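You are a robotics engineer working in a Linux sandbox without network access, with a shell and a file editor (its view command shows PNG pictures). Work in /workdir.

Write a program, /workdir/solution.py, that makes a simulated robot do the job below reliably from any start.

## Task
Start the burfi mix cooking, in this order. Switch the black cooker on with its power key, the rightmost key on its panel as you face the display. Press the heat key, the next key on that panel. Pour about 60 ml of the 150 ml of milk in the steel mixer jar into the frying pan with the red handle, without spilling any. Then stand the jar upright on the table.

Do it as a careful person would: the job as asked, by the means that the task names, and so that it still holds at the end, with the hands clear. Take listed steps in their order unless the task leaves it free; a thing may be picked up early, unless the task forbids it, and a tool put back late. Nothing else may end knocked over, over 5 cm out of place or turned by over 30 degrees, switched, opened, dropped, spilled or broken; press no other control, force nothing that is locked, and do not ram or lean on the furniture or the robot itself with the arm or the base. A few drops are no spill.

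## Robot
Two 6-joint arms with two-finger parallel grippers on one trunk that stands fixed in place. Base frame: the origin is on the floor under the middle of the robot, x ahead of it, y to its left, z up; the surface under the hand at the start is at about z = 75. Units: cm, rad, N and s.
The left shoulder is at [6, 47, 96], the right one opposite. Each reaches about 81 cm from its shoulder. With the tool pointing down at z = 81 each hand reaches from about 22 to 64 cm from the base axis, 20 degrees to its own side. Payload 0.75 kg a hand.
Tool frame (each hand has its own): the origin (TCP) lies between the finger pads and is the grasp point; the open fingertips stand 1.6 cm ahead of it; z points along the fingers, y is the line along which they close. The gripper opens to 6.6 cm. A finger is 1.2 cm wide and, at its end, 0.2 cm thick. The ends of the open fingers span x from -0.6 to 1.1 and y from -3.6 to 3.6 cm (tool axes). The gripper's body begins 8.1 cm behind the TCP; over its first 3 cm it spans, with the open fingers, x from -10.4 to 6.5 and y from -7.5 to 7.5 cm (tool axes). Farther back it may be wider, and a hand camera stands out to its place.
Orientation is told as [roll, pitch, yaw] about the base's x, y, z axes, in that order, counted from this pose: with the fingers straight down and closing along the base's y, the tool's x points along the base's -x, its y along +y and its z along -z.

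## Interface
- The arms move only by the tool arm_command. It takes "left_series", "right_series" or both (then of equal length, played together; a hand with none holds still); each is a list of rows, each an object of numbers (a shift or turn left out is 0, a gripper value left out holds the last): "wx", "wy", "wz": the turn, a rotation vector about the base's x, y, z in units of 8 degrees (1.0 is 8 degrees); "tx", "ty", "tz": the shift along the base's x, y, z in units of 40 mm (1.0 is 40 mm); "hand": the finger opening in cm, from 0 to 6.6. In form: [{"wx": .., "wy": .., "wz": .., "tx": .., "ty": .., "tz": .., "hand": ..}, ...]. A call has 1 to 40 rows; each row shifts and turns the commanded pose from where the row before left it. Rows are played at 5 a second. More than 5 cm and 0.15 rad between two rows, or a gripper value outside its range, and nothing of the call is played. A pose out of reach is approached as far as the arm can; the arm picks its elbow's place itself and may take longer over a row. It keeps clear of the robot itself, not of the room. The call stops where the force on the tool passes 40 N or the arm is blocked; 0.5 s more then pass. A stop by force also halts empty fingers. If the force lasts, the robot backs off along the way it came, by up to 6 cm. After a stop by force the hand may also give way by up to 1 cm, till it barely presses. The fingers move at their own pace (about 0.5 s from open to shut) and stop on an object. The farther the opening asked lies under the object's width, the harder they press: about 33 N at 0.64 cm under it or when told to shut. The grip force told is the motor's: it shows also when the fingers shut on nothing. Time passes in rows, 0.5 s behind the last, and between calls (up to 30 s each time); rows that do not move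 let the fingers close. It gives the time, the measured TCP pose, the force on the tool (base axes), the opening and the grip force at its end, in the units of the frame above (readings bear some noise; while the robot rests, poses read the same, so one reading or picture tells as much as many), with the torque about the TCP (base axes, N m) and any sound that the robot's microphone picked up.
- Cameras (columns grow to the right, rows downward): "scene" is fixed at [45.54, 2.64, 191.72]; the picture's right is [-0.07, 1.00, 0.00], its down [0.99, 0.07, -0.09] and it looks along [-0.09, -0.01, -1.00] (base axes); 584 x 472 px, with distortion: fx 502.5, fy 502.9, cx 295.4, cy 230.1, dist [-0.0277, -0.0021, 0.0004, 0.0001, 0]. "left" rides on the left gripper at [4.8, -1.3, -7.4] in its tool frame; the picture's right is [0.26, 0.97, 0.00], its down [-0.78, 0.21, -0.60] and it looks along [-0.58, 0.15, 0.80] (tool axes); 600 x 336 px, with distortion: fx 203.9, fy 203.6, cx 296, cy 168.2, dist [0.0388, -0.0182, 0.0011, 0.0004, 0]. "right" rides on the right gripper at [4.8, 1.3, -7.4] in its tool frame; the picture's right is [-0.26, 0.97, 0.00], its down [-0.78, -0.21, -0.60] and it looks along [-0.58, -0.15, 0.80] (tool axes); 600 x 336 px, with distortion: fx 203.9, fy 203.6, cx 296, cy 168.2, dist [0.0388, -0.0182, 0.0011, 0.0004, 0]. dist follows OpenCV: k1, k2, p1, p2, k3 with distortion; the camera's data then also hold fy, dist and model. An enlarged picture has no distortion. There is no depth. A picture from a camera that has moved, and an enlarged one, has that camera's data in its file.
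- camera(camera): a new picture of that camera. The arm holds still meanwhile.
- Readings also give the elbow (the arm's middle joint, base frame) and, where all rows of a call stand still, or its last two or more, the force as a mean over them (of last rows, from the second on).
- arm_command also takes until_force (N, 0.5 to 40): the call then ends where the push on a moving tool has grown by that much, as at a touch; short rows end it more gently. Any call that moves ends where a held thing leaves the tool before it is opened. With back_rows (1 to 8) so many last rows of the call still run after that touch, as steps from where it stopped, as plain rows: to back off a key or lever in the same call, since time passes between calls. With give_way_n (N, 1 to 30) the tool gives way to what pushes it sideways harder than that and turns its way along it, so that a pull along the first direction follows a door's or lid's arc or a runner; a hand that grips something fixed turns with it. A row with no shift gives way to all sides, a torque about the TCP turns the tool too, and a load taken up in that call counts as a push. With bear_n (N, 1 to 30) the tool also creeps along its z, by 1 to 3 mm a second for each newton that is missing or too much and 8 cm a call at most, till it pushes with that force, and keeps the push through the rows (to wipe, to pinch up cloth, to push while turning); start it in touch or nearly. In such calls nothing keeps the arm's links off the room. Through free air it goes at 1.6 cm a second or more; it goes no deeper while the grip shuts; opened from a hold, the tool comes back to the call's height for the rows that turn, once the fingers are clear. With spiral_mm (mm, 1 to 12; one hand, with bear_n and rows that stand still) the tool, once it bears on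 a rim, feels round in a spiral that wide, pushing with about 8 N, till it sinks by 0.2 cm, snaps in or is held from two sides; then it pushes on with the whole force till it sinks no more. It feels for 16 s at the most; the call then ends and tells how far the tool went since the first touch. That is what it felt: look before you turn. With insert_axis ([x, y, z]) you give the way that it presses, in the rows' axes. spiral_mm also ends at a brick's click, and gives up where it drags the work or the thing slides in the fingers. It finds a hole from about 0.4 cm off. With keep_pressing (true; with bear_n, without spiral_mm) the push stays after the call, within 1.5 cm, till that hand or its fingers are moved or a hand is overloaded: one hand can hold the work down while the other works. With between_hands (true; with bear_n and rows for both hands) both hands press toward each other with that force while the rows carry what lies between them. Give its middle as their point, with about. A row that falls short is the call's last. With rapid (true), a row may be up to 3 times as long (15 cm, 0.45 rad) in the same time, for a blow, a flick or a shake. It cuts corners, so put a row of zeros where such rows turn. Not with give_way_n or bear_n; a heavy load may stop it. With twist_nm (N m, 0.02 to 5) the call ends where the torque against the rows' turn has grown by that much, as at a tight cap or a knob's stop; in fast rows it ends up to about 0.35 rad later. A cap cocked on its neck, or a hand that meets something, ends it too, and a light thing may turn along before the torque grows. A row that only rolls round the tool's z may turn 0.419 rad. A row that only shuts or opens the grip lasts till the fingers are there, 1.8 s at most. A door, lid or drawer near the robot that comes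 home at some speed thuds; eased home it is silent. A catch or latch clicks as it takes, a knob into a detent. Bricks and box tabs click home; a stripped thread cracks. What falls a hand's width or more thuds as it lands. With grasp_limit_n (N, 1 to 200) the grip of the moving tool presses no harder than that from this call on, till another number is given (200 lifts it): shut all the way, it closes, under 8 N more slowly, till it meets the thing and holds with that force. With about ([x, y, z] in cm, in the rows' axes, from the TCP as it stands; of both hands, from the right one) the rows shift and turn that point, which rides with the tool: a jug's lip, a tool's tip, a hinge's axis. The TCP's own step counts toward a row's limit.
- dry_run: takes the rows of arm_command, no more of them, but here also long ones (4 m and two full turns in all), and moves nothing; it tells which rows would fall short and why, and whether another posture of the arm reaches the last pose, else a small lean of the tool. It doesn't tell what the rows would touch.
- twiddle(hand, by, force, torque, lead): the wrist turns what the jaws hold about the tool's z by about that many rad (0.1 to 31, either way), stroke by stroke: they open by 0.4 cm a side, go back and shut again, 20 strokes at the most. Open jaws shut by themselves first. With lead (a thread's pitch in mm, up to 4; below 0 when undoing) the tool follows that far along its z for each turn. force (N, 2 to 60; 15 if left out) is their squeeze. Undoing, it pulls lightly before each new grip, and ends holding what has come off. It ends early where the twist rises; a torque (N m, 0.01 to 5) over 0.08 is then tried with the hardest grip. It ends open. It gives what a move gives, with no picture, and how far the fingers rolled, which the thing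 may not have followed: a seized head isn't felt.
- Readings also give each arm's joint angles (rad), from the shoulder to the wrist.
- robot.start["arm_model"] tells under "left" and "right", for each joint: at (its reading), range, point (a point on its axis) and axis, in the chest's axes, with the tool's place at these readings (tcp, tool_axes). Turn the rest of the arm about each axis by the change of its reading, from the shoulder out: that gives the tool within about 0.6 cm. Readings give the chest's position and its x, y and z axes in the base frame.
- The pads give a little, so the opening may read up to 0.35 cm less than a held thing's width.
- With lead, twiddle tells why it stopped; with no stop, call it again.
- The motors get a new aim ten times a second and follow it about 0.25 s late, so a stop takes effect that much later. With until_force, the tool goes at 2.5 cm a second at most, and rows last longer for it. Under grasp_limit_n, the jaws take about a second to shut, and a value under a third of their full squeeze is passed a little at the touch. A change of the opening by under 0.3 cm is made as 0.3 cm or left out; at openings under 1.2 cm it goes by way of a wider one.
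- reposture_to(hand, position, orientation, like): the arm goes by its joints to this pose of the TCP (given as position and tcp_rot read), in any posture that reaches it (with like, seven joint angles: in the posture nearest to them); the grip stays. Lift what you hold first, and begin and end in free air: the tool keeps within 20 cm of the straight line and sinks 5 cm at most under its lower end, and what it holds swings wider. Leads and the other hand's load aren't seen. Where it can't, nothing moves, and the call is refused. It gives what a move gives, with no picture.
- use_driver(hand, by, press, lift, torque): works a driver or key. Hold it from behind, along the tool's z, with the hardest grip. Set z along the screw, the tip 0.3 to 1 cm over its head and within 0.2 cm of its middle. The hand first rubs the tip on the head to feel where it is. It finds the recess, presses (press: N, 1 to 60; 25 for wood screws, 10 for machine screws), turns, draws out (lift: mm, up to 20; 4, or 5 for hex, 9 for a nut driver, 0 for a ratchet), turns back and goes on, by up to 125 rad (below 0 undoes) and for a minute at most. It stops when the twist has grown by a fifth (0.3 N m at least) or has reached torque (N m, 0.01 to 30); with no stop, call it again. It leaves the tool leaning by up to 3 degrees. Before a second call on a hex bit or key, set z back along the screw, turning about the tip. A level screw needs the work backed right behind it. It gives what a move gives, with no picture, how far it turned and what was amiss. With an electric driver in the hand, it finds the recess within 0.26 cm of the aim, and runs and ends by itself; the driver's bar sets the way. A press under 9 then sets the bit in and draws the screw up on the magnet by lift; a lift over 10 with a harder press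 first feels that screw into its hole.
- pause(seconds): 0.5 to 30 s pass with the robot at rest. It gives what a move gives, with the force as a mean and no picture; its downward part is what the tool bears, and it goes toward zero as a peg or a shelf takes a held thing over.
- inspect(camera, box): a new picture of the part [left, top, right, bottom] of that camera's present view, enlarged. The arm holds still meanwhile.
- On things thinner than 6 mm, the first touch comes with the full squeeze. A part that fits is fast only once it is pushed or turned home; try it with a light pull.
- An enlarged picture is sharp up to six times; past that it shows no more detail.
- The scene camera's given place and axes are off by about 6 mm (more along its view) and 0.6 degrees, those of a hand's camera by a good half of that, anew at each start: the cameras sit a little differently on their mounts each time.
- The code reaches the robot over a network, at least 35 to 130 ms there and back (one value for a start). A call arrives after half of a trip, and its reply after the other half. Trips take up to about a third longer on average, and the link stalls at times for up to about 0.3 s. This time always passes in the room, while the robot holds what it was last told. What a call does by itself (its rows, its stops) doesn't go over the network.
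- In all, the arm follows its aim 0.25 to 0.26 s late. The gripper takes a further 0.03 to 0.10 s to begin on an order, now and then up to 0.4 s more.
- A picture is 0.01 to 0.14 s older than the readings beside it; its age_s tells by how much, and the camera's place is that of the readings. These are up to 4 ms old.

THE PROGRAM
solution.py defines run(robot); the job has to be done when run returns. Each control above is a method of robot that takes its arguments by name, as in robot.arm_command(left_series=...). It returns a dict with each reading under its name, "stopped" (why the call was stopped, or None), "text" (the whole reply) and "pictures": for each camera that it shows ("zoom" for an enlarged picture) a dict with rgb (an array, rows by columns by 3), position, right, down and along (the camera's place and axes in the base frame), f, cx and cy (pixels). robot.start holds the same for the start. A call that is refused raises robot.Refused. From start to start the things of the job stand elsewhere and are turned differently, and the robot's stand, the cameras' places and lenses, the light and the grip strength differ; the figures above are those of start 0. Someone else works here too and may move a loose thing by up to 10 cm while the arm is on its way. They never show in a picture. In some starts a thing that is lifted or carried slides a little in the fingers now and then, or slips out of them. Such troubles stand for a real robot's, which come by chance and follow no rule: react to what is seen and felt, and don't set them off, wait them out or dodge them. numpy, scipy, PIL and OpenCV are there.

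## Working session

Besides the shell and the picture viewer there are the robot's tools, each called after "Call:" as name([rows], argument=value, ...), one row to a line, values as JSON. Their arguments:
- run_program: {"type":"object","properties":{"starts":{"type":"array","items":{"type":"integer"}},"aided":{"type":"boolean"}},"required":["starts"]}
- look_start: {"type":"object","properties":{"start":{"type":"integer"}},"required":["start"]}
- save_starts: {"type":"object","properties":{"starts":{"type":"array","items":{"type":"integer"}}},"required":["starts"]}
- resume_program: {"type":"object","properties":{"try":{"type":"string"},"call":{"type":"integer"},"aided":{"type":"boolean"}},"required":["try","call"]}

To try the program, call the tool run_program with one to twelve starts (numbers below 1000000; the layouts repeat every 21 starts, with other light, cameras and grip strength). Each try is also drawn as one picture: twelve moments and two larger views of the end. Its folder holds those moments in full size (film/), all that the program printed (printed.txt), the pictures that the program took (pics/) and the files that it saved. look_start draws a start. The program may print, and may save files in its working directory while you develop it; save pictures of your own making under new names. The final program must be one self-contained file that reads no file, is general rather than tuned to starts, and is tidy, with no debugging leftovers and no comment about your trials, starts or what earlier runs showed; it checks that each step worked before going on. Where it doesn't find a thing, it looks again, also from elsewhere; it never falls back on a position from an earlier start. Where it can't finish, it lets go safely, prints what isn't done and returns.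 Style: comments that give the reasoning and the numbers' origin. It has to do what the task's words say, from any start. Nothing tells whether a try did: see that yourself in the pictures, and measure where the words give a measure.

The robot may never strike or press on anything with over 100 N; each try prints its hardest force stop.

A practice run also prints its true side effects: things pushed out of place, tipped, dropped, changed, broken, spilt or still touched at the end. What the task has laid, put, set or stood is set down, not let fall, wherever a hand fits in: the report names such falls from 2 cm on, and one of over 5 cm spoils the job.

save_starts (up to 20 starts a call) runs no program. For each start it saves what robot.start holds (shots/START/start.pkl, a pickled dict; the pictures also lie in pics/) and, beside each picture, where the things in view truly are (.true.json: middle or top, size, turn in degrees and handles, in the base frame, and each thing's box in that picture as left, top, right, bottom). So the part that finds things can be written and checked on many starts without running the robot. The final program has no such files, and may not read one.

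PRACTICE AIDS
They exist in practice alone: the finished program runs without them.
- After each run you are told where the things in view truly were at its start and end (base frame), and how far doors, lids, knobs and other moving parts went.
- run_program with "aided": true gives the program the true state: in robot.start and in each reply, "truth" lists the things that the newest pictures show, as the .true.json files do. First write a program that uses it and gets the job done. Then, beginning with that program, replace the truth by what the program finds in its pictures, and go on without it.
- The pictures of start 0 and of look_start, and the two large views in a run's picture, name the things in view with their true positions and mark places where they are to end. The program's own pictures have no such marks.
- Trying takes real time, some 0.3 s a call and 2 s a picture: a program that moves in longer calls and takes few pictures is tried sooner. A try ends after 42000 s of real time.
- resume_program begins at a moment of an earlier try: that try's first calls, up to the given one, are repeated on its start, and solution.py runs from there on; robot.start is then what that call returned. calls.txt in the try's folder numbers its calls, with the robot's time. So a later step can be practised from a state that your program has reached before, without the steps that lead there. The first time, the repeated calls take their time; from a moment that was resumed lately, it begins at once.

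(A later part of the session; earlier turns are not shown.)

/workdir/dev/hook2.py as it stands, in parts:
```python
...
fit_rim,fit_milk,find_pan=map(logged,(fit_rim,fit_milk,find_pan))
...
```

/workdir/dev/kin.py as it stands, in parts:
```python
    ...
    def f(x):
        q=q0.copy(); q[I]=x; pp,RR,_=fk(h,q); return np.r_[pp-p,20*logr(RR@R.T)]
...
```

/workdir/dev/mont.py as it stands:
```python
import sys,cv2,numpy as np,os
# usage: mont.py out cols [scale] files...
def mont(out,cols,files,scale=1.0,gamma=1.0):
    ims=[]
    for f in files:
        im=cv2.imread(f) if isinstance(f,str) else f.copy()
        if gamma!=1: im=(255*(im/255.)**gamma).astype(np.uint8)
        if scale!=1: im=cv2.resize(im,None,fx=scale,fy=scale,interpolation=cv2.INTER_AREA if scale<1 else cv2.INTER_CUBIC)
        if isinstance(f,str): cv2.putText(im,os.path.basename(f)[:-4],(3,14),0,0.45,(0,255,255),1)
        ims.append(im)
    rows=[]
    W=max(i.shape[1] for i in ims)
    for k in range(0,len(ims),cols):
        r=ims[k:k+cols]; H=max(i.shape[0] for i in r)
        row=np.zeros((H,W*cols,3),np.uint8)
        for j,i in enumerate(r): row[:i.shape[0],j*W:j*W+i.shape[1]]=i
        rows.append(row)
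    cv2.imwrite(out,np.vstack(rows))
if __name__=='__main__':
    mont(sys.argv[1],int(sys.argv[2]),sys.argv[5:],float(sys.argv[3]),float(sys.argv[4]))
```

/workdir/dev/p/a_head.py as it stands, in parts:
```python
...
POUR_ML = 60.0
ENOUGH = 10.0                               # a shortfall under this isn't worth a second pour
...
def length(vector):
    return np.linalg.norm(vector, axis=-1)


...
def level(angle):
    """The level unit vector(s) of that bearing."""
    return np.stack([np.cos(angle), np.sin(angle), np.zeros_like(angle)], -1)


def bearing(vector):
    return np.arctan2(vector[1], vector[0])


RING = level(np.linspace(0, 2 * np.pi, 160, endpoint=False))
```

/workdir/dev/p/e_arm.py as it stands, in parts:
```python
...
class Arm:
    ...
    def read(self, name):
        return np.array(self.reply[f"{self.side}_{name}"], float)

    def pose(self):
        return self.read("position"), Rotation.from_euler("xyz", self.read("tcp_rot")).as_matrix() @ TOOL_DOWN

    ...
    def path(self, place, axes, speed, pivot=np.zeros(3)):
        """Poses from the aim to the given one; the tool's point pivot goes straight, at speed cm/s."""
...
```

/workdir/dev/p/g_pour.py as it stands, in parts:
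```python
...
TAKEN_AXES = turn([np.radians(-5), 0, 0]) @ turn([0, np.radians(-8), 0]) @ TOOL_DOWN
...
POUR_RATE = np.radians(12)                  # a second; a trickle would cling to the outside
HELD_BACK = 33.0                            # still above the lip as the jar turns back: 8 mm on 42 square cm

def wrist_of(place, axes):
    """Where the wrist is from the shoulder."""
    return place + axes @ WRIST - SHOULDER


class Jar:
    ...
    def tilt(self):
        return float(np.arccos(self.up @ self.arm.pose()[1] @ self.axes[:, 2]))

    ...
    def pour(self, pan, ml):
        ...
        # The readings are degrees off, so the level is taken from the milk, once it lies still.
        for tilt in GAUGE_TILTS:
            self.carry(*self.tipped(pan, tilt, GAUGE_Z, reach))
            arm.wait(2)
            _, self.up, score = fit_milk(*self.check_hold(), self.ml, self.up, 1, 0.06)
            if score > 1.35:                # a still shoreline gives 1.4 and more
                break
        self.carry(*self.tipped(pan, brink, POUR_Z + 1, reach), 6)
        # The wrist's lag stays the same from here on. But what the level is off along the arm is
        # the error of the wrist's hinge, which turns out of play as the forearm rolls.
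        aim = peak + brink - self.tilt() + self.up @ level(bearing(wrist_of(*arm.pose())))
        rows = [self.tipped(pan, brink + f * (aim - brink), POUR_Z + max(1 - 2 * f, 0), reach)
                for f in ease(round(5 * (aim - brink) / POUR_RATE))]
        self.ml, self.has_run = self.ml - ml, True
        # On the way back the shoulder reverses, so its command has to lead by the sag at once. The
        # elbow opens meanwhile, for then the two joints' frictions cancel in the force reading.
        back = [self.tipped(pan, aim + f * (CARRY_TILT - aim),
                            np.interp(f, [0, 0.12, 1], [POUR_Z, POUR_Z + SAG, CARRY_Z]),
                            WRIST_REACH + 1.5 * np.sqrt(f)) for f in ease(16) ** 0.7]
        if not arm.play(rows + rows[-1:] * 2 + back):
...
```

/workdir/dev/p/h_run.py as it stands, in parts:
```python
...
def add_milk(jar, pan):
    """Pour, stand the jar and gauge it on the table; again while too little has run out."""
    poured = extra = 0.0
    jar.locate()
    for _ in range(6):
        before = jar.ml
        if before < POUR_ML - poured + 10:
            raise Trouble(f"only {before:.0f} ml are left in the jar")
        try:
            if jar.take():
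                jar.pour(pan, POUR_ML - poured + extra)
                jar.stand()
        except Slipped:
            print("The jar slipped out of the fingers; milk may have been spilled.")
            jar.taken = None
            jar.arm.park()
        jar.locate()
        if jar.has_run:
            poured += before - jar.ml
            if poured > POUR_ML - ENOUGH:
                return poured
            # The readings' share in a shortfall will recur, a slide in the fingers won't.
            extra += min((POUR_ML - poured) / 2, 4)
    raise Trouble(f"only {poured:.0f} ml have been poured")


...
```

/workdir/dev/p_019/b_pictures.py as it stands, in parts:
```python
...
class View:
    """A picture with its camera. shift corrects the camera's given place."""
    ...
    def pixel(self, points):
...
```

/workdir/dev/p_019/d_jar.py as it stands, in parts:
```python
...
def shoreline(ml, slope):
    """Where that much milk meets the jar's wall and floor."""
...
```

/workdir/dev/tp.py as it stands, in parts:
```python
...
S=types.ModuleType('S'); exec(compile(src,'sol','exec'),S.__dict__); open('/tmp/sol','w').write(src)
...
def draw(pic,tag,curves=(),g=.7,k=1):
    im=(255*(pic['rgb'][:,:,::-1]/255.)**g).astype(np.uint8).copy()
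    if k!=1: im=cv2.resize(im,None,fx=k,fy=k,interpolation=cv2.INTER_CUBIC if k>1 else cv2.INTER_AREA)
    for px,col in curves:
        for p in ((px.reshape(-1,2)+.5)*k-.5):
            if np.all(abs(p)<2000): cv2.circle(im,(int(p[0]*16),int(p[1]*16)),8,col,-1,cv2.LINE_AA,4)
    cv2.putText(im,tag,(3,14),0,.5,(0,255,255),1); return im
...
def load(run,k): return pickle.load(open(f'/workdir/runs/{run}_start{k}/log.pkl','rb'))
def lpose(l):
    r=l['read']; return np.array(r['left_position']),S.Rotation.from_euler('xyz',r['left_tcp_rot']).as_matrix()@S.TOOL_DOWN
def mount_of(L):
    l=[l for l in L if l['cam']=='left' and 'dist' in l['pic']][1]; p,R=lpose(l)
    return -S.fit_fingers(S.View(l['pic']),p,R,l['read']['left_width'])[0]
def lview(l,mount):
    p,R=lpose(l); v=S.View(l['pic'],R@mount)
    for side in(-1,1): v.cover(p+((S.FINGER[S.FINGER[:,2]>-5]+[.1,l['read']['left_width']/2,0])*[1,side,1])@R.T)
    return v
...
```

View /workdir/view/a.png

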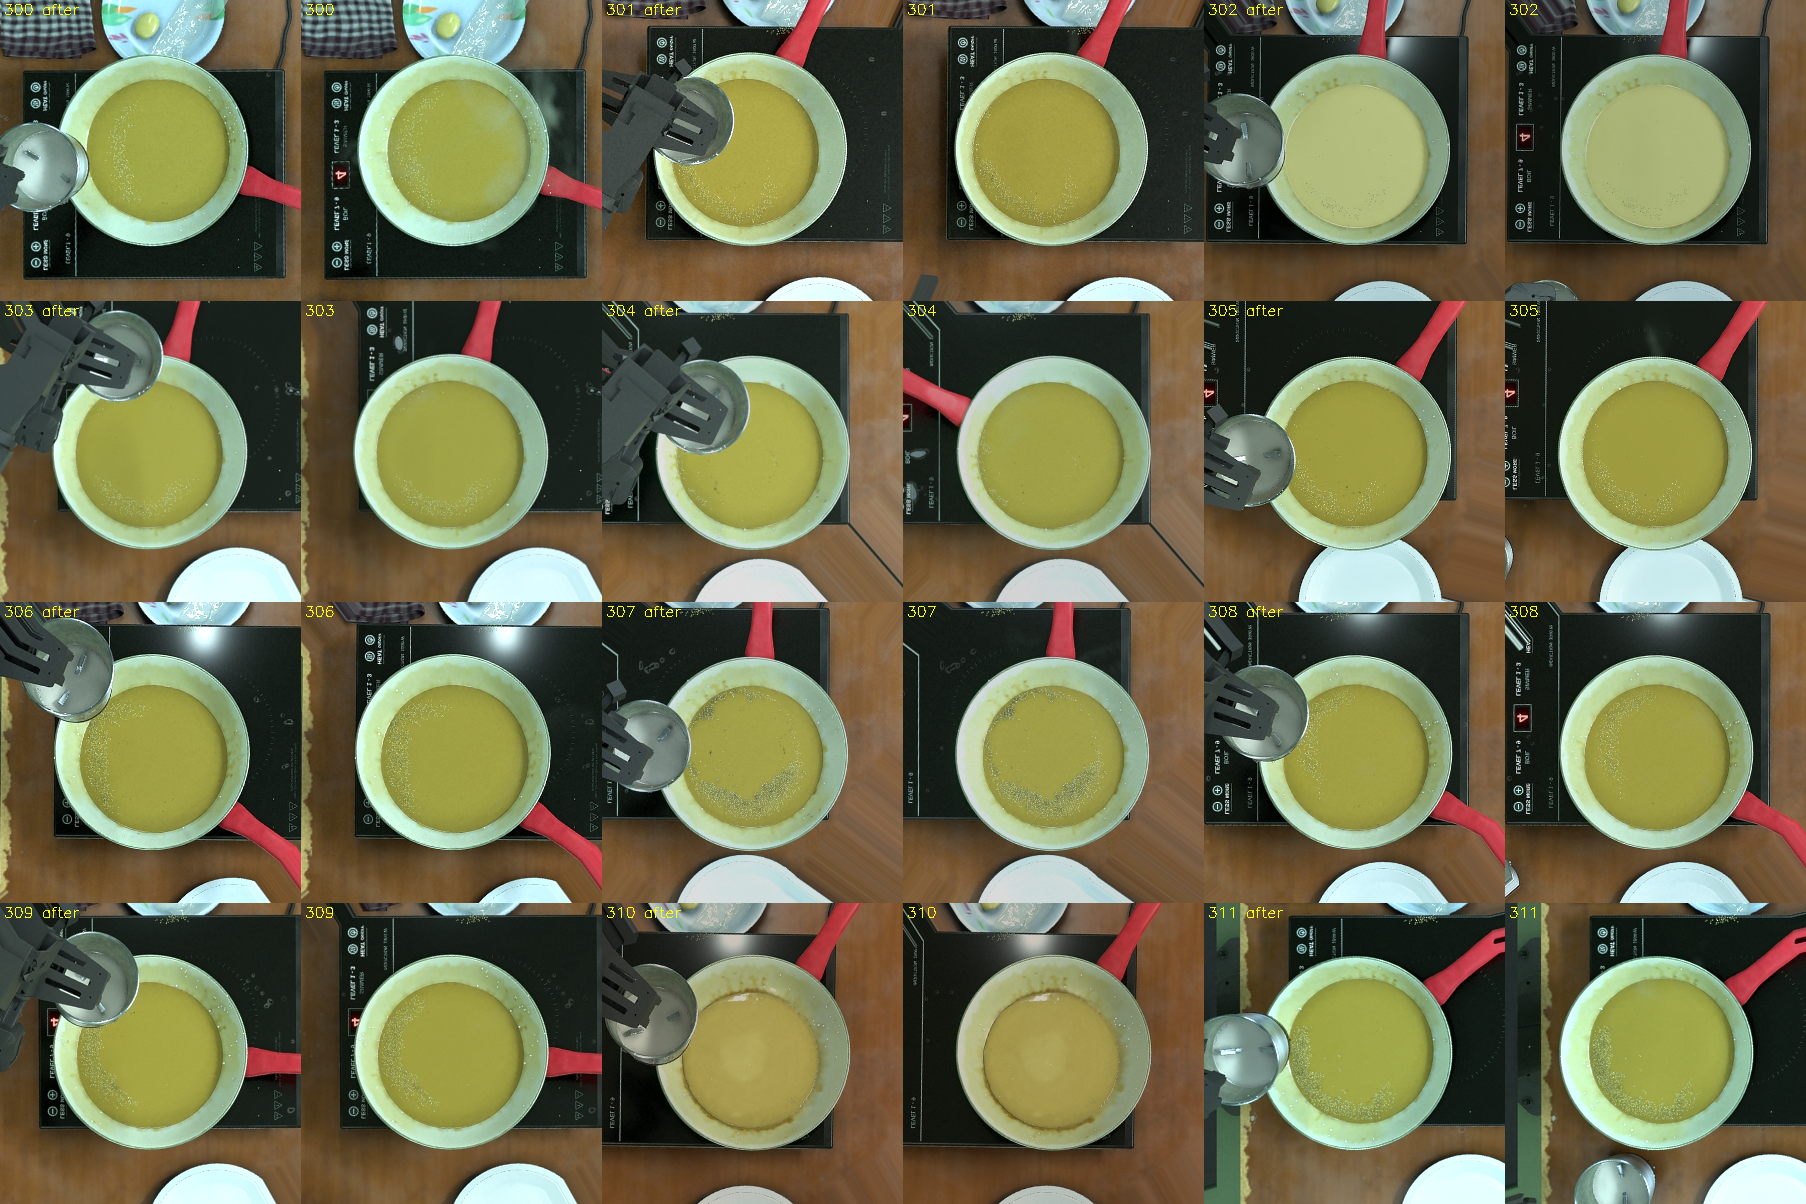

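```bash
cd /workdir/dev && cat > t35.py <<'E'
from tp import *
for d in sorted(glob.glob('/workdir/runs/0*_start*')):
    run,k=d.split('/')[-1].split('_start'); k=int(k)
    if int(run)<int(sys.argv[1]) or not os.path.exists(d+'/log.pkl'): continue
    L=load(run,k); G=[o[0] for l in L if l['tag']=='locate.gauge' for n,o in l['fits'] if n=='fit_milk']
    s=f"{run} {k:3d} L{k%21:2d} {np.round(G)} "
    for l in L:
        if l['tag'].endswith('check_hold'):
            p,R=lpose(l); m,F,q=max([o for n,o in l['fits'] if n=='fit_rim'],key=lambda f:f[2])
            z=S.TAKEN_AXES.T@R.T@F[:,2]
            s+=f"| {l['tag'][:2]} {np.degrees(z@S.LIP):5.1f} {np.degrees(z@np.cross(S.UP,S.LIP)):5.1f} "; last=l; mo=(m-p)@R+S.RIM_R*(R.T@F)[:,1]
    print(s,'pinch',mo.round(1),'w',last['read']['left_width'],'F',last['read']['left_grip_force'])
E
python t35.py 23; cat p/d_jar.py
```

```text
023  10 L10 [150.  89.] | ta   2.8  -0.5 | po   2.3  -0.6 | st   2.5  -0.5  pinch [ 0.7  0.2 -1.8] w 0.39 F 30.5
023  13 L13 [149.  83.] | ta  -0.9  -0.5 | po  -0.9  -0.6 | st  -1.0  -0.2  pinch [ 0.4  0.3 -1.7] w 0.28 F 28.6
023 152 L 5 [150.  93.] | ta   1.6  -2.2 | po   1.7  -2.6 | st   1.3  -2.3  pinch [ 0.5  0.2 -1.6] w 0.38 F 33.1
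023  21 L 0 [150. 100.  93.] | ta   2.0  -2.2 | po   2.0  -2.4 | st   2.1  -2.4 | ta  -0.4  -1.7 | po  -0.2  -2.4 | po  -0.4  -2.1 | po  -0.3  -2.3 | st  -0.6  -1.5  pinch [ 0.7  0.2 -1.5] w 0.39 F 32.9
023  26 L 5 [148.  95.] | ta   1.6  -3.2 | po   1.2  -3.5 | st   1.0  -3.7  pinch [ 0.4  0.2 -1.7] w 0.35 F 32.9
023  31 L10 [149.  84.] | ta   1.1  -0.0 | po   0.6   0.3 | st   1.1   0.0  pinch [ 0.7  0.2 -1.8] w 0.38 F 32.6
023  47 L 5 [148.  91.] | ta   0.5  -3.3 | po   0.3  -3.2 | st   1.4  -2.8  pinch [ 0.4  0.2 -0.9] w 0.25 F 32.7
023   5 L 5 [150.  94.] | ta   1.3  -2.5 | po   1.7  -2.9 | st   1.8  -2.6  pinch [ 0.3  0.  -1.7] w 0.35 F 33.4
024 300 L 6 [146.  98.  77.] | ta   5.3  -1.0 | po   4.5  -1.2 | st   2.3  -2.1 | ta   2.7  -1.9 | po   2.7  -1.9 | st   4.3  -1.0  pinch [ 0.4  0.2 -1.7] w 0.31 F 33.0
024 301 L 7 [149.  81.] | ta   2.1  -1.6 | po   1.7  -1.6 | st   2.3  -1.8  pinch [ 0.7  0.2 -1.8] w 0.4 F 33.1
024 302 L 8 [149.  90.] | ta   0.4  -2.3 | po   0.6  -2.6 | st   0.2  -2.0  pinch [ 0.3  0.3 -1.7] w 0.33 F 24.8
024 303 L 9 [151.  85.] | ta   1.6  -1.6 | po   2.2  -1.4 | st   2.1  -1.4  pinch [ 0.6  0.2 -1.7] w 0.39 F 25.2
024 304 L10 [149.  84.] | ta   1.1  -0.4 | po   0.9  -0.6 | st   1.0  -0.7  pinch [ 0.8  0.2 -1.8] w 0.38 F 33.2
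024 305 L11 [148.  79.] | ta  -0.0  -0.8 | po  -0.1  -1.1 | st   0.1  -1.0  pinch [ 0.4  0.3 -1.7] w 0.29 F 32.9
024 306 L12 [150.  81.] | ta   1.3  -1.7 | po   1.8  -1.3 | st   2.0  -1.4  pinch [ 0.7  0.2 -1.6] w 0.38 F 31.1
024 307 L13 [149.  86.] | ta   0.2  -0.9 | po   0.4  -1.4 | st   0.1  -0.6  pinch [ 0.4  0.3 -1.4] w 0.27 F 25.5
024 308 L14 [151.  84.] | ta   0.3   1.0 | po   0.2   0.8 | po   0.2   0.7 | po   0.5   0.6 | st   0.3   1.4  pinch [ 0.6  0.3 -1.6] w 0.28 F 33.0
024 309 L15 [149.  92.] | ta   1.2   0.5 | po   1.1   0.7 | st  -2.2  -5.1  pinch [ 0.4  0.2 -0.2] w 0.25 F 33.3
024 310 L16 [151.  96.] | ta   3.3  -1.7 | po   2.9  -1.7 | st   1.2  -2.3  pinch [ 0.3  0.3 -1.6] w 0.32 F 20.4
024 311 L17 [150.  83.] | ta  -0.4  -2.3 | po   2.8  -0.8 | st  -1.1  -2.1  pinch [ 0.9  0.  -1.5] w 0.42 F 20.2
def fit_rim(view, mouth, axes, doubt, lean, hinge=None):
    """The jar's mouth and axes, refined from its rolled rim, and the fit's score.

    It may be off by doubt (cm) and lean (rad), the latter about hinge.
    """
    hinge = mouth if hinge is None else hinge

    def pose(x):
        swing = turn(axes[:, :2] @ x[3:])
        return hinge + x[:3] + swing @ (mouth - hinge), swing @ axes

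    def outline(x):
        middle, frame = pose(x)
        spokes = RING @ frame.T
        rim = middle + RIM_R * spokes
        aside = BEAD * unit(np.cross(np.cross(frame[:, 2], spokes), rim - view.place))
        return view.pixel([rim + aside, rim - aside]), np.ones((2, len(rim)), bool)

    blurs = (10, 5, 2.5, 1.4, 1) if doubt > 0.5 else (6, 3, 1.6, 1)
    x, score = fit_outline(view, outline, np.zeros(5), [doubt] * 3 + [lean] * 2, blurs)
    return (*pose(x), score)


def volume(height, slope):
    """The milk under the plane z = height + slope . (x, y), in the jar's axes."""
    z = (np.arange(100) + 0.5) * -DEPTH / 100
    r = WALL_R + TAPER * z
    chord = np.clip((z - height) / (r * (length(slope) + 1e-3)), -1, 1)
    return float((r * r * (np.arccos(chord) - chord * np.sqrt(1 - chord ** 2))).mean() * DEPTH)


def height_of(ml, slope):
    heights = np.linspace(-14, 0, 141)
    return float(np.interp(ml, [volume(h, slope) for h in heights], heights))


def tilt_holding(ml):
    """The tilt at which the jar is brim full with that much."""
    slopes = np.linspace(4, 0.5, 141)
    return float(np.arctan(np.interp(ml, [volume(-WALL_R * s, np.array([s, 0])) for s in slopes], slopes)))


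def shoreline(ml, slope):
    """Where that much milk meets the jar's wall and floor."""
    height = height_of(ml, slope)
    rise = RING[:, :2] @ slope
    z = np.maximum((height + WALL_R * rise) / (1 - TAPER * rise), -DEPTH)
    xy = RING[:, :2] * (WALL_R + TAPER * z)[:, None]
    dry = z - height - xy @ slope
    return np.c_[xy + np.outer(dry, slope / (slope @ slope + 1e-6)), z]


def fit_milk(view, mouth, axes, ml, up, doubt_ml, doubt_slope):
    """How much milk the jar holds, which way is up by its surface, and the fit's score."""
    eye = (view.place - mouth) @ axes
    up = up @ axes

    def outline(x):
        shore = shoreline(x[0], x[1:])
        through_mouth = shore - (eye - shore) * shore[:, 2:] / (eye[2] - shore[:, 2:])
        return view.pixel(mouth + shore @ axes.T)[None], length(through_mouth)[None] < WALL_R - 0.35

    x, score = fit_outline(view, outline, np.r_[ml, -up[:2] / up[2]],
                           [doubt_ml, doubt_slope, doubt_slope], (4, 2, 1.2, 1))
    return x[0], axes @ unit(np.r_[-x[1:], 1]), score
```

```bash
cd /workdir/dev && cat p/b_pictures.py | sed -n 1,150p; cat > t36.py <<'E'
from tp import *
run=sys.argv[1]; ims=[]
for k in map(int,sys.argv[2:]):
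    L=load(run,k); mt=mount_of(L)
    for l in [l for l in L if l['tag'].endswith('check_hold')][:3]:
        p,R=lpose(l); fits=[o for n,o in l['fits'] if n=='fit_rim']; m,F,q=max(fits,key=lambda f:f[2]); v=lview(l,mt)
        cur=[(v.pixel(m+S.RIM_R*S.RING[::2]@F.T),(0,0,255))]; t=''
        for n,o in l['fits']:
            if n=='fit_milk':
                up=o[1]@F; cur.append((v.pixel(m+S.shoreline(o[0],-up[:2]/up[2])[::2]@F.T),(255,0,0))); t=f" milk {o[2]:.2f}"
        ims.append(draw(l['pic'],f"{k} {l['tag'][:4]} "+' '.join(f"{np.degrees((S.TAKEN_AXES.T@R.T@f[1][:,2])@S.LIP):.1f}({f[2]:.2f})" for f in fits)+t,cur,g=.9))
print(ims[0].shape)
mont('/workdir/view/a.png',3,ims)
E
python t36.py 024 300 310 311
```

```text
# ---------------------------------------------------------------------------------- pictures

class View:
    """A picture with its camera. shift corrects the camera's given place."""

    def __init__(self, picture, shift=0.0):
        self.rgb = picture["rgb"].astype(np.float32)
        self.size = np.array(self.rgb.shape[1::-1])
        self.place = np.array(picture["position"], float) + shift
        self.axes = np.array([picture["right"], picture["down"], picture["along"]], float)
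        self.f = np.array([picture["f"], picture.get("fy", picture["f"])])
        self.middle = np.array([picture["cx"], picture["cy"]])
        self.dist = picture.get("dist", [0.0] * 5)
        self.clear = np.pad(np.ones(self.size[::-1] - 4, np.float32), 2)

    def pixel(self, points):
        c = (np.asarray(points, float) - self.place) @ self.axes.T
        z = np.maximum(c[..., 2], 1e-3)
        x, y = np.clip(c[..., 0] / z, -2, 2), np.clip(c[..., 1] / z, -2, 2)
        k1, k2, p1, p2, k3 = self.dist
        r = x * x + y * y
        q = np.minimum(r, 3)                # the lens polynomial only holds within the picture
        g = 1 + k1 * q + k2 * q ** 2 + k3 * q ** 3
        return self.middle + self.f * np.stack([x * g + 2 * p1 * x * y + p2 * (r + 2 * x * x),
                                                y * g + p1 * (r + 2 * y * y) + 2 * p2 * x * y], -1)

    def cover(self, points):
        """Leave out what lies behind the hull of these points."""
        cv2.fillConvexPoly(self.clear, cv2.convexHull(self.pixel(points).astype(np.int32)), 0)

    def holds(self, pixels):
        return sample(self.clear, pixels) > 0.99

    def colours(self, points):
        return sample(self.rgb, self.pixel(points))


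def sample(image, pixels):
    pixels = pixels.astype(np.float32)
    return cv2.remap(image, pixels[..., 0], pixels[..., 1], cv2.INTER_LINEAR,
                     borderMode=cv2.BORDER_REPLICATE)


def grid(middle, half, scale):
    """The points of a level square around middle, scale to the cm: rows along y, columns along x."""
    steps = np.arange(-round(half * scale), round(half * scale) + 1) / scale
    x, y = np.meshgrid(steps, steps)
    return middle + np.dstack([x, y, np.zeros_like(x)])


def tones(rgb):
    """Brightness and two colour differences. The root makes the grain alike in light and dark."""
    r, g, b = np.moveaxis(np.sqrt(rgb + 10), -1, 0)
    return np.dstack([(r + g + b) / 3, 2.1 * (r - g), 1.25 * (r + g - 2 * b)])


def disc_mean(image, inner, outer):
    """The mean over the ring between two radii (pixels) around each pixel."""
    r = length(grid(np.zeros(3), outer, 1))
    kernel = ((r >= inner) & (r <= outer)).astype(np.float32)
    return cv2.filter2D(image.astype(np.float32), -1, kernel / kernel.sum())


def roundness(rgb, radius, width):
    """For each pixel, how far the edges at that radius run around it: 1 for a whole circle."""
    image = cv2.GaussianBlur(tones(rgb), (0, 0), 0.8)
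    gy, gx = np.gradient(image, axis=(0, 1))
    strength = (gx * gx + gy * gy).sum(-1) + 0.02       # the floor keeps grain from counting
    x, y, _ = np.moveaxis(grid(np.zeros(3), radius + 2 * width, 1), -1, 0)
    weight = np.exp(-0.5 * ((np.hypot(x, y) - radius) / width) ** 2)
    twice = 2 * np.arctan2(y, x)
    return sum(cv2.filter2D(edge.sum(-1) / strength, -1, weight * wave / weight.sum())
               for edge, wave in ((gx * gx - gy * gy, np.cos(twice)), (2 * gx * gy, np.sin(twice))))


def peaks(score, count):
    """Indices of the highest local maxima, best first."""
    score = score.astype(np.float32)
    rows, cols = np.nonzero(score == cv2.dilate(score, np.ones((9, 9))))
    return [(rows[i], cols[i]) for i in np.argsort(-score[rows, cols])[:count]]


def fit_outline(view, outline, guess, spread, blurs):
    """The parameters that lay a model's outline on the picture's edges, and how well it lies.

    outline(x) gives pixels (curve, point, 2) and which of them can be seen; spread is the doubt
    in guess. Steel mirrors false edges, so several candidates are followed from coarse to fine.
    The score is the edge strength under the outline over that beside it.
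    """
    rng = np.random.default_rng(0)
    guess, spread = np.array(guess, float), np.array(spread, float)
    dims = len(guess)

    def improve(x, image, blur, wide):
        pixels, seen = outline(x)
        seen = seen & view.holds(pixels)
        if seen.sum() < 20:
            return [(0.0, x)]
        across = unit(np.gradient(pixels, axis=-2) + 1e-9)[..., ::-1] * [1, -1]
        # How far each parameter moves each point across the outline.
        slopes = np.stack([((outline(x + d)[0] - pixels) * across).sum(-1) / d.sum()
                           for d in np.diag(spread / 100)], -1)
        slopes = slopes[seen]
        firmness = slopes.T @ slopes / len(slopes) + np.diag((blur / spread) ** 2)
        one_pixel = np.linalg.cholesky(np.linalg.inv(firmness) / dims).T
        # The edge strength is tabled once across every point; candidates then only look it up.
        step = blur / 2
        reach = 9 * blur + wide * 2.5 * np.percentile(length(slopes * spread), 90)
        offsets = np.arange(-int(reach / step), int(reach / step) + 1) * step
        table = []
        for curve, normal in zip(pixels, across):
            at = curve[:, None] + normal[:, None] * offsets[:, None]
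            edge = 2 * np.gradient(sample(image, at), axis=1)
            edge = length(cv2.GaussianBlur(edge, (1, 7), 0, sigmaY=1.2))
            edge /= cv2.GaussianBlur(edge, (25, 1), 5) + 0.06
            table.append(np.where(view.holds(at), edge, 0.6))
        table, slopes = np.array(table, np.float32)[seen], slopes / step
        rows = np.arange(len(slopes), dtype=np.float32)

        def score(changes):
            cols = (changes @ slopes.T + len(offsets) // 2).astype(np.float32)
            edge = cv2.remap(table, cols, np.broadcast_to(rows, cols.shape), cv2.INTER_LINEAR)
            return edge.mean(1) - 0.004 * (((x + changes - guess) / spread) ** 2).sum(1)

        best = (rng.normal(size=(3000, dims)) * spread if wide
                else rng.normal(size=(500, dims)) @ one_pixel * 2.5 * blur)
        best[0] = 0
        best = best[np.argsort(-score(best))[:40 if wide else 8]]
        for size in blur * np.geomspace(1.5, 0.12, 10):
            tries = best[:, None] + size * rng.normal(size=(len(best), 16, dims)) @ one_pixel
            tries[:, 0] = best
            scores = score(tries.reshape(-1, dims)).reshape(len(best), -1)
            best = tries[np.arange(len(best)), scores.argmax(1)]
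        distinct = []
        for i in np.argsort(-scores.max(1)):
            if all(np.mean((slopes @ (x + best[i] - y)) ** 2) > 4 for _, y in distinct):
                distinct.append((scores[i].max(), x + best[i]))
        return distinct[:5 if wide else 1]

    found = [(0.0, guess)]
    for stage, blur in enumerate(blurs):
        image = cv2.GaussianBlur(tones(view.rgb), (0, 0), 0.7 * blur)
        found = [f for _, x in found for f in improve(x, image, blur, stage == 0)]
        found = sorted(found, key=lambda f: -f[0])[:max(1, 2 * (len(blurs) - stage) - 3)]
    return found[0][1], float(found[0][0])


(332, 600, 3)
```

View /workdir/view/a.png

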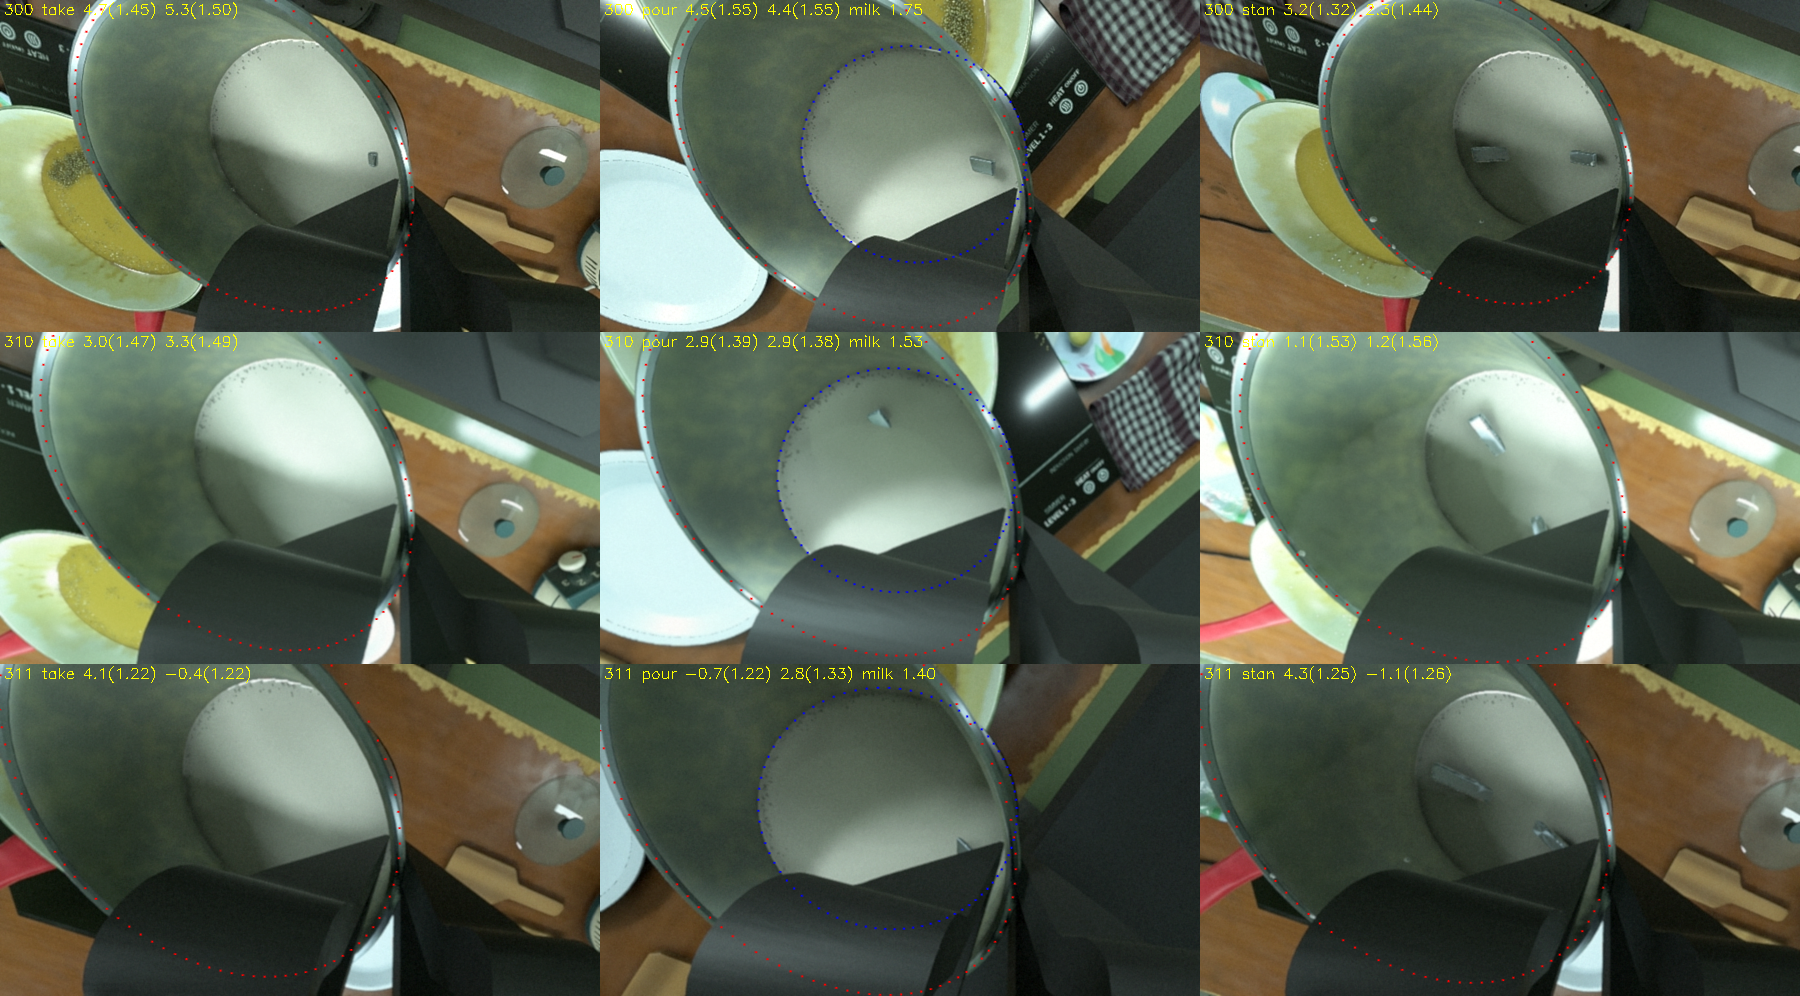

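```bash
cd /workdir/dev && python - <<'E'
s=open('p/g_pour.py').read()
s=s.replace("HELD_BACK = 33.0                            # still above the lip as the jar turns back: 8 mm on 42 square cm","HELD_BACK = 29.5                            # still above the lip as the jar turns back: 7 mm on 42 square cm")
s=s.replace("""        # The wrist's lag stays the same from here on. But what the level is off along the arm is
        # the error of the wrist's hinge, which turns out of play as the forearm rolls.
        aim = peak + brink - self.tilt() + self.up @ level(bearing(wrist_of(*arm.pose())))
""","""        # The wrist's lag stays the same from here on. But most of what the level is off along the
        # arm is the error of the wrist's hinge, which turns out of play as the forearm rolls.
        aim = peak + brink - self.tilt() + 0.75 * self.up @ level(bearing(wrist_of(*arm.pose())))
""")
open('p/g_pour.py','w').write(s)
s=open('p/h_run.py').read()
s=s.replace("extra += min((POUR_ML - poured) / 2, 4)","extra += min((POUR_ML - ENOUGH - poured) / 3, 4)")
open('p/h_run.py','w').write(s)
E
cat p/c_things.py p/f_keys.py
```

```text
# ------------------------------------------------------------------------------------ things

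WORKTOP = np.array([45.0, 0.0, 0.0]), 62.0      # middle and half side of what the arms reach


def find_pan(view):
    """The middle of the pan's rim and the bearing of its handle, or None.

    It is the large circle with a yellow mix in it and a red bar standing off it.
    """
    points = grid(WORKTOP[0] + PAN_Z * UP, WORKTOP[1], 3)
    rgb = view.colours(points)
    yellow = (rgb[..., 1] - rgb[..., 2]) / (rgb[..., 1] + 20)
    score = roundness(rgb, 3 * PAN_R, 1.2) + disc_mean(yellow, 0, 3 * (MIX_R - 2))
    for index in peaks(score, 3):
        middle = points[index]
        rays = RING[:, None] * np.linspace(PAN_R + 2, HANDLE_END - 3, 12)[:, None]
        r, g, b = np.moveaxis(view.colours(middle + (HANDLE_Z - 1 - PAN_Z) * UP + rays), -1, 0)
        # The handle's image in the glass is red too, but dark.
        red = (np.maximum(r - 1.7 * np.maximum(g, b), 0) / np.median(rgb[..., 0])).mean(1)
        if score[index] > 0.6 and red.max() > 0.1:
            return middle, bearing(np.maximum(red - red.max() / 2, 0) @ RING)
    return None


def find_cooker(view, pan):
    """The middle of the cooker's glass and its yaw, or None: the dark oblong under the pan.

    The yaw is that of the end nearer to the robot, where a cooker has its panel.
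    """
    points = grid(np.r_[pan[:2], GLASS_Z], 48, 2)
    red = cv2.GaussianBlur(np.log(view.colours(points)[..., 0] + 10), (0, 0), 0.7)
    rise = np.dstack(np.gradient(red)[::-1])
    rise /= length(rise)[..., None] + 0.05
    rise[length(points - pan) < PAN_R + 3.5] = 0
    best = 0.25, None                       # a quarter of the outline at least must show
    for yaw in np.radians(np.arange(-90, 90, 2)):
        beyond = (abs(grid(np.zeros(3), 26, 2) @ turn(yaw * UP))[..., :2] - COOKER_HALF).max(-1)
        outward = np.dstack(np.gradient(np.tanh(beyond / 0.4))[::-1])
        score = sum(cv2.filter2D(rise[..., i], -1, outward[..., i]) for i in (0, 1))
        score = np.where(length(points - pan) < 24, score / length(outward).sum(), 0)
        if score.max() > best[0]:
            best = score.max(), (points[peaks(score, 1)[0]], yaw)
    return best[1]


def find_keys(view, guess, yaw, doubt):
    """The point midway between the power and heat keys and the cooker's yaw, or None.

    The two white rings are sought on the glass within doubt of guess. Their spacing gives the
    range, which the readings get wrong by a centimetre.
    """
    scale = 24
    points = grid(guess, doubt + 2.5, scale)
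    rings = roundness(view.colours(points), scale * KEY_RING, 2.5)
    rings = cv2.dilate(rings, np.ones((5, 5)))          # leeway for the range and the yaw
    side = np.round(level(yaw + np.pi / 2)[[1, 0]] * HEAT * scale).astype(int)
    pair = np.minimum(np.roll(rings, side, (0, 1)), np.roll(rings, -side, (0, 1)))
    pair = np.where(length(points - guess) < doubt, cv2.GaussianBlur(pair, (0, 0), 2), 0)
    if pair.max() < 0.5:                    # keys give 0.75 and more, lettering 0.25
        return None
    middle = points[peaks(pair, 1)[0]]
    for _ in range(3):
        keys = []
        for key in (POWER, HEAT):
            points = grid(middle + key * level(yaw + np.pi / 2), 1.3, 50)
            light = tones(view.colours(points))[..., 0]
            inner, outer = 50 * KEY_RING - 3.5, 50 * KEY_RING + 3.5
            ridge = disc_mean(light, inner, outer) - disc_mean(light, outer, outer + 6) / 2 \
                - disc_mean(light, inner - 6, inner) / 2
            weight = np.maximum(ridge - 0.8 * ridge[45:-45, 45:-45].max(), 0)[45:-45, 45:-45]
            keys.append(np.tensordot(weight, points[45:-45, 45:-45], 2) / weight.sum())
        span = keys[1] - keys[0]
        middle = view.place + (np.mean(keys, 0) - view.place) * (HEAT - POWER) / length(span)
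        yaw = bearing(span) - np.pi / 2
    return middle, yaw


def find_jars(view, middle, half):
    """Where the jar's mouth may be, likeliest first: circles of its size with white in them."""
    points = grid(np.r_[middle[:2], TABLE_Z + JAR_H], half + RIM_R, 4)
    rgb = view.colours(points)
    darkest = cv2.GaussianBlur(rgb.min(-1), (0, 0), 1) + 10
    # Milk is an even light patch, 3 cm wide at least, somewhere in the circle; a glass lid isn't.
    milk = cv2.dilate(cv2.erode(darkest, np.ones((11, 11))), np.ones((13, 13)))
    # It is lighter than the table around and than the steel wall; a white plate is light all over.
    around = disc_mean(darkest, 4 * (RIM_R + 1), 4 * (RIM_R + 2.5))
    wall = cv2.erode(darkest, cv2.getStructuringElement(cv2.MORPH_ELLIPSE, (35, 35)))
    contrast = np.minimum(milk / np.maximum(around, wall), 2)
    score = roundness(rgb, 4 * RIM_R, 1.0) + 0.5 * np.log(contrast)
    return [(points[index], score[index]) for index in peaks(score, 3)]


def fit_fingers(view, place, axes, width):
    """How far the open fingers are seen from where the readings put them, in tool axes."""
    edges = []
    for side in (-1, 1):
        # A finger's end and the two edges that run back from it, as they stand against the table.
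        near = FINGERTIP + [0, side * width / 2, 0]
        far = near - [0.93, 0, 0]
        edges += [np.linspace(near, far, 16), np.linspace(far, far + [-1.0, side * 0.34, -2], 16),
                  np.linspace(near, near + [0.3, side * 1.36, -2], 16)]

    def outline(x):
        pixels = view.pixel(place + (np.array(edges) + x) @ axes.T)
        return pixels, np.ones(pixels.shape[:2], bool)

    return fit_outline(view, outline, np.zeros(3), [0.25] * 3, (4, 2.5, 1.5, 1))


# -------------------------------------------------------------------------------------- keys

KEY_LEAN = np.radians(20)   # leaned so, the fingers' corner that the camera sees is the lowest


def survey(arm):
    """The pan's middle and handle, the key pair and the cooker's yaw, from above or from a hand."""
    for view in views_of_worktop(arm):
        pan = find_pan(view)
        cooker = pan and find_cooker(view, pan[0])
        if cooker:
            middle, yaw = cooker
            # Either end could be the panel: the key rings tell.
            for way in (yaw, yaw + np.pi):
                guess = middle + turn(way * UP) @ KEY_PAIR
                keys = find_keys(overhead(arm.robot, guess + 7 * RING), guess, way, 3)
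                if keys:                    # the range is poor from up there: back onto the glass
                    ray = keys[0] - view.place
                    return pan, view.place + ray * (GLASS_Z - view.place[2]) / ray[2], keys[1]
            return pan, middle + turn(yaw * UP) @ KEY_PAIR, yaw
    raise Trouble("the cooker with the red-handled pan wasn't found")


def views_of_worktop(arm):
    """The overhead view, and after it the hand's views from a few places on its side."""
    yield overhead(arm.robot)
    for x, y, z in ((28, 22, 112), (22, 10, 108), (32, 40, 112)):
        arm.move(np.array([x, y if arm.side == "left" else -y, z]), turn([0, 0.35, 0]) @ TOOL_DOWN)
        yield arm.look()
    arm.park()


def key_postures(pan, key):
    """Tool axes for pressing, with the most room from the pan and its handle first."""
    middle, handle = pan
    body = [(x, y, -8.1) for x in np.linspace(-10.4, 6.5, 6) for y in np.linspace(-7.5, 7.5, 6)]
    hand = np.r_[body, FINGER, FINGER * [1, -1, 1]] - FINGERTIP
    bar = middle + np.linspace(PAN_R * level(handle), HANDLE_END * level(handle) + 2 * UP, 12)

    def posture(yaw):
        return turn(yaw * UP) @ turn([0, -KEY_LEAN, 0]) @ TOOL_DOWN

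    def merit(yaw):
        points = (key + hand @ posture(yaw).T)[:, None]
        room = min(length(points - middle - PAN_R * RING).min(), length(points - bar).min() - 1.6)
        return min(room, 3.0) - 0.3 * abs(yaw - 0.5)    # the wrist is at ease near 0.5 rad

    yaws = sorted(np.arange(-0.7, 1.8, 0.1), key=merit, reverse=True)
    chosen = []
    for yaw in yaws:                        # far enough apart to get out of a lamp's glare
        if merit(yaw) > min(1.0, merit(yaws[0]) - 0.1) and all(abs(yaw - y) > 0.35 for y in chosen):
            chosen.append(yaw)
    return [posture(yaw) for yaw in chosen]


class Panel:
    """The cooker's keys as one hand sees and presses them."""

    def __init__(self, arm, pan, middle, yaw):
        self.arm, self.middle, self.yaw = arm, middle, yaw
        self.window = middle + turn(yaw * UP) @ DISPLAY     # as the overhead camera has it
        postures = key_postures(pan, self.key(HEAT))
        for self.axes in postures + postures[:1]:
            arm.move(self.above(0, 14), self.axes, 20, [0])
            arm.move(self.above(0, 6), self.axes)
            if self.sight(4.5):
                return
            arm.move(self.above(0, 14), self.axes)
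        raise Trouble("the keys weren't found")

    def key(self, which):
        return self.middle + which * level(self.yaw + np.pi / 2)

    def above(self, which, height):
        return self.key(which) + height * UP - self.axes @ FINGERTIP

    def sight(self, doubt):
        found = find_keys(self.arm.look(self.middle + (doubt + 2.5) * RING), self.middle, self.yaw, doubt)
        if found:
            self.middle, self.yaw = found
        return bool(found)

    def push(self, which, force):
        """Bring the fingertip down on a key and off it again. True if the key clicked.

        The readings' errors hardly change over the last centimetres, so a low look that the
        fingers or a glare spoil can be done without.
        """
        arm = self.arm
        for height in (2.0, 1.0):
            self.sight(1.0)
            arm.move(arm.corrected(self.above(which, height), self.axes)[0], arm.aim[1], 4)
        place, axes = arm.aim
        # The arm yields about a centimetre to 12 N, so the rows may go that far below the key.
        down = [(place - depth * UP, axes) for depth in np.arange(0.25, 1.6 + force / 12, 0.25)]
        back = [(down[-1][0] + rise * UP, axes) for rise in (1.0, 2.0, 3.0)]
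        arm.play(down + back, until_force=force, back_rows=len(back))
        arm.aim = arm.pose()
        return "click" in arm.reply["text"]

    def display(self, which):
        """With the hand over a key: where the display's window is lit, and where it shows dark."""
        self.arm.move(*self.arm.corrected(self.above(which, 3.5), self.axes), 8)
        view = overhead(self.arm.robot, self.window + 4 * RING)
        r, g, _ = np.moveaxis(view.colours(grid(self.window, 0.8, 15)), -1, 0)
        return r > 170, (r < 110) & (r > 1.5 * g)

    def press(self, which):
        """Press a key until it has worked, and no oftener: the power key also switches off.

        It has worked when the display changes. Where the pan or the arm hides the display, the
        key's click has to do.
        """
        lit_before, dark = self.display(which)
        in_view = (lit_before | dark).mean() > 0.8 and dark.mean() > 0.3
        for force in (10, 16, 24):
            clicked = self.push(which, force)
            lit, dark = self.display(which)
            changed = (lit != lit_before).mean() > 0.1
            if in_view and changed or clicked and not (which == POWER and dark.mean() > 0.95):
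                return
        raise Trouble("a key doesn't answer")

    def leave(self):
        self.arm.move(self.above(0, 14), self.axes)
        self.arm.park()
```

```bash
cd /workdir/dev && cat > t37.py <<'E'
from tp import *
for d in sorted(glob.glob('/workdir/runs/02[034]_start*')):
    run,k=d.split('/')[-1].split('_start'); k=int(k)
    L=load(run,k); sp,h=[l['fits'][0][1] for l in L if l['tag']=='survey' and l['fits']][0]
    l=[l for l in L if l['tag']=='press' and l['cam']=='scene' and 'dist' in l['pic']][0]
    F=[S.find_pan(S.View(l['pic']))]+[o for l in L if l['tag']=='pour' for n,o in l['fits'] if n=='find_pan'][:2]
    print(run,k,[None if f is None else f"{S.length(f[0]-sp):.1f} {np.degrees(f[1]-h):.0f}" for f in F])
E
python t37.py
```

```text
020 10 ['0.0 0', '0.0 0', '0.0 0']
020 13 ['0.0 -0', '0.0 0', '0.0 -0']
020 21 ['0.0 0', '0.0 0', '0.0 0']
020 26 ['0.0 0', '0.0 -0', '0.3 1']
020 5 ['0.0 0', '0.0 0', '0.5 0']
020 6 ['0.0 -0', '0.0 -0', '0.0 0']
020 8 ['0.0 -0', '0.0 -0', '0.3 -1']
020 9 ['0.0 0', '0.0 0', '0.3 -1']
023 10 ['0.0 0', '0.0 0', '0.0 0']
023 13 ['0.0 -0', '0.0 0', '0.0 -0']
023 152 ['0.0 -0', '0.0 -0', '0.0 0']
023 21 ['0.0 0', '0.0 0', '0.0 0']
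023 26 ['0.0 0', '0.0 -0', '0.3 1']
023 31 ['0.0 -0', '0.0 -0', '0.3 -1']
023 47 ['0.0 -0', '0.0 -0', '0.0 -0']
023 5 ['0.0 0', '0.0 0', '0.5 0']
024 300 ['0.3 -2', '0.0 -0', '0.0 -0']
024 301 ['0.0 0', '0.0 -0', '0.3 1']
024 302 ['0.0 0', '0.0 0', '0.0 -0']
024 303 ['0.0 -0', '0.0 -0', '0.0 -0']
024 304 ['0.0 0', '0.0 0', '0.0 -0']
024 305 ['0.0 0', '0.0 -0', '0.0 -0']
024 306 ['0.0 -0', '0.0 -0', '0.0 0']
024 307 ['0.0 -0', '0.0 -0', '0.0 -0']
024 308 ['0.0 0', '0.0 0', '0.3 1']
024 309 ['0.0 0', '0.0 0', '0.0 0']
024 310 ['0.0 0', '0.0 0', '0.3 -1']
024 311 ['0.0 -0', '0.0 -0', '0.0 -0']
```

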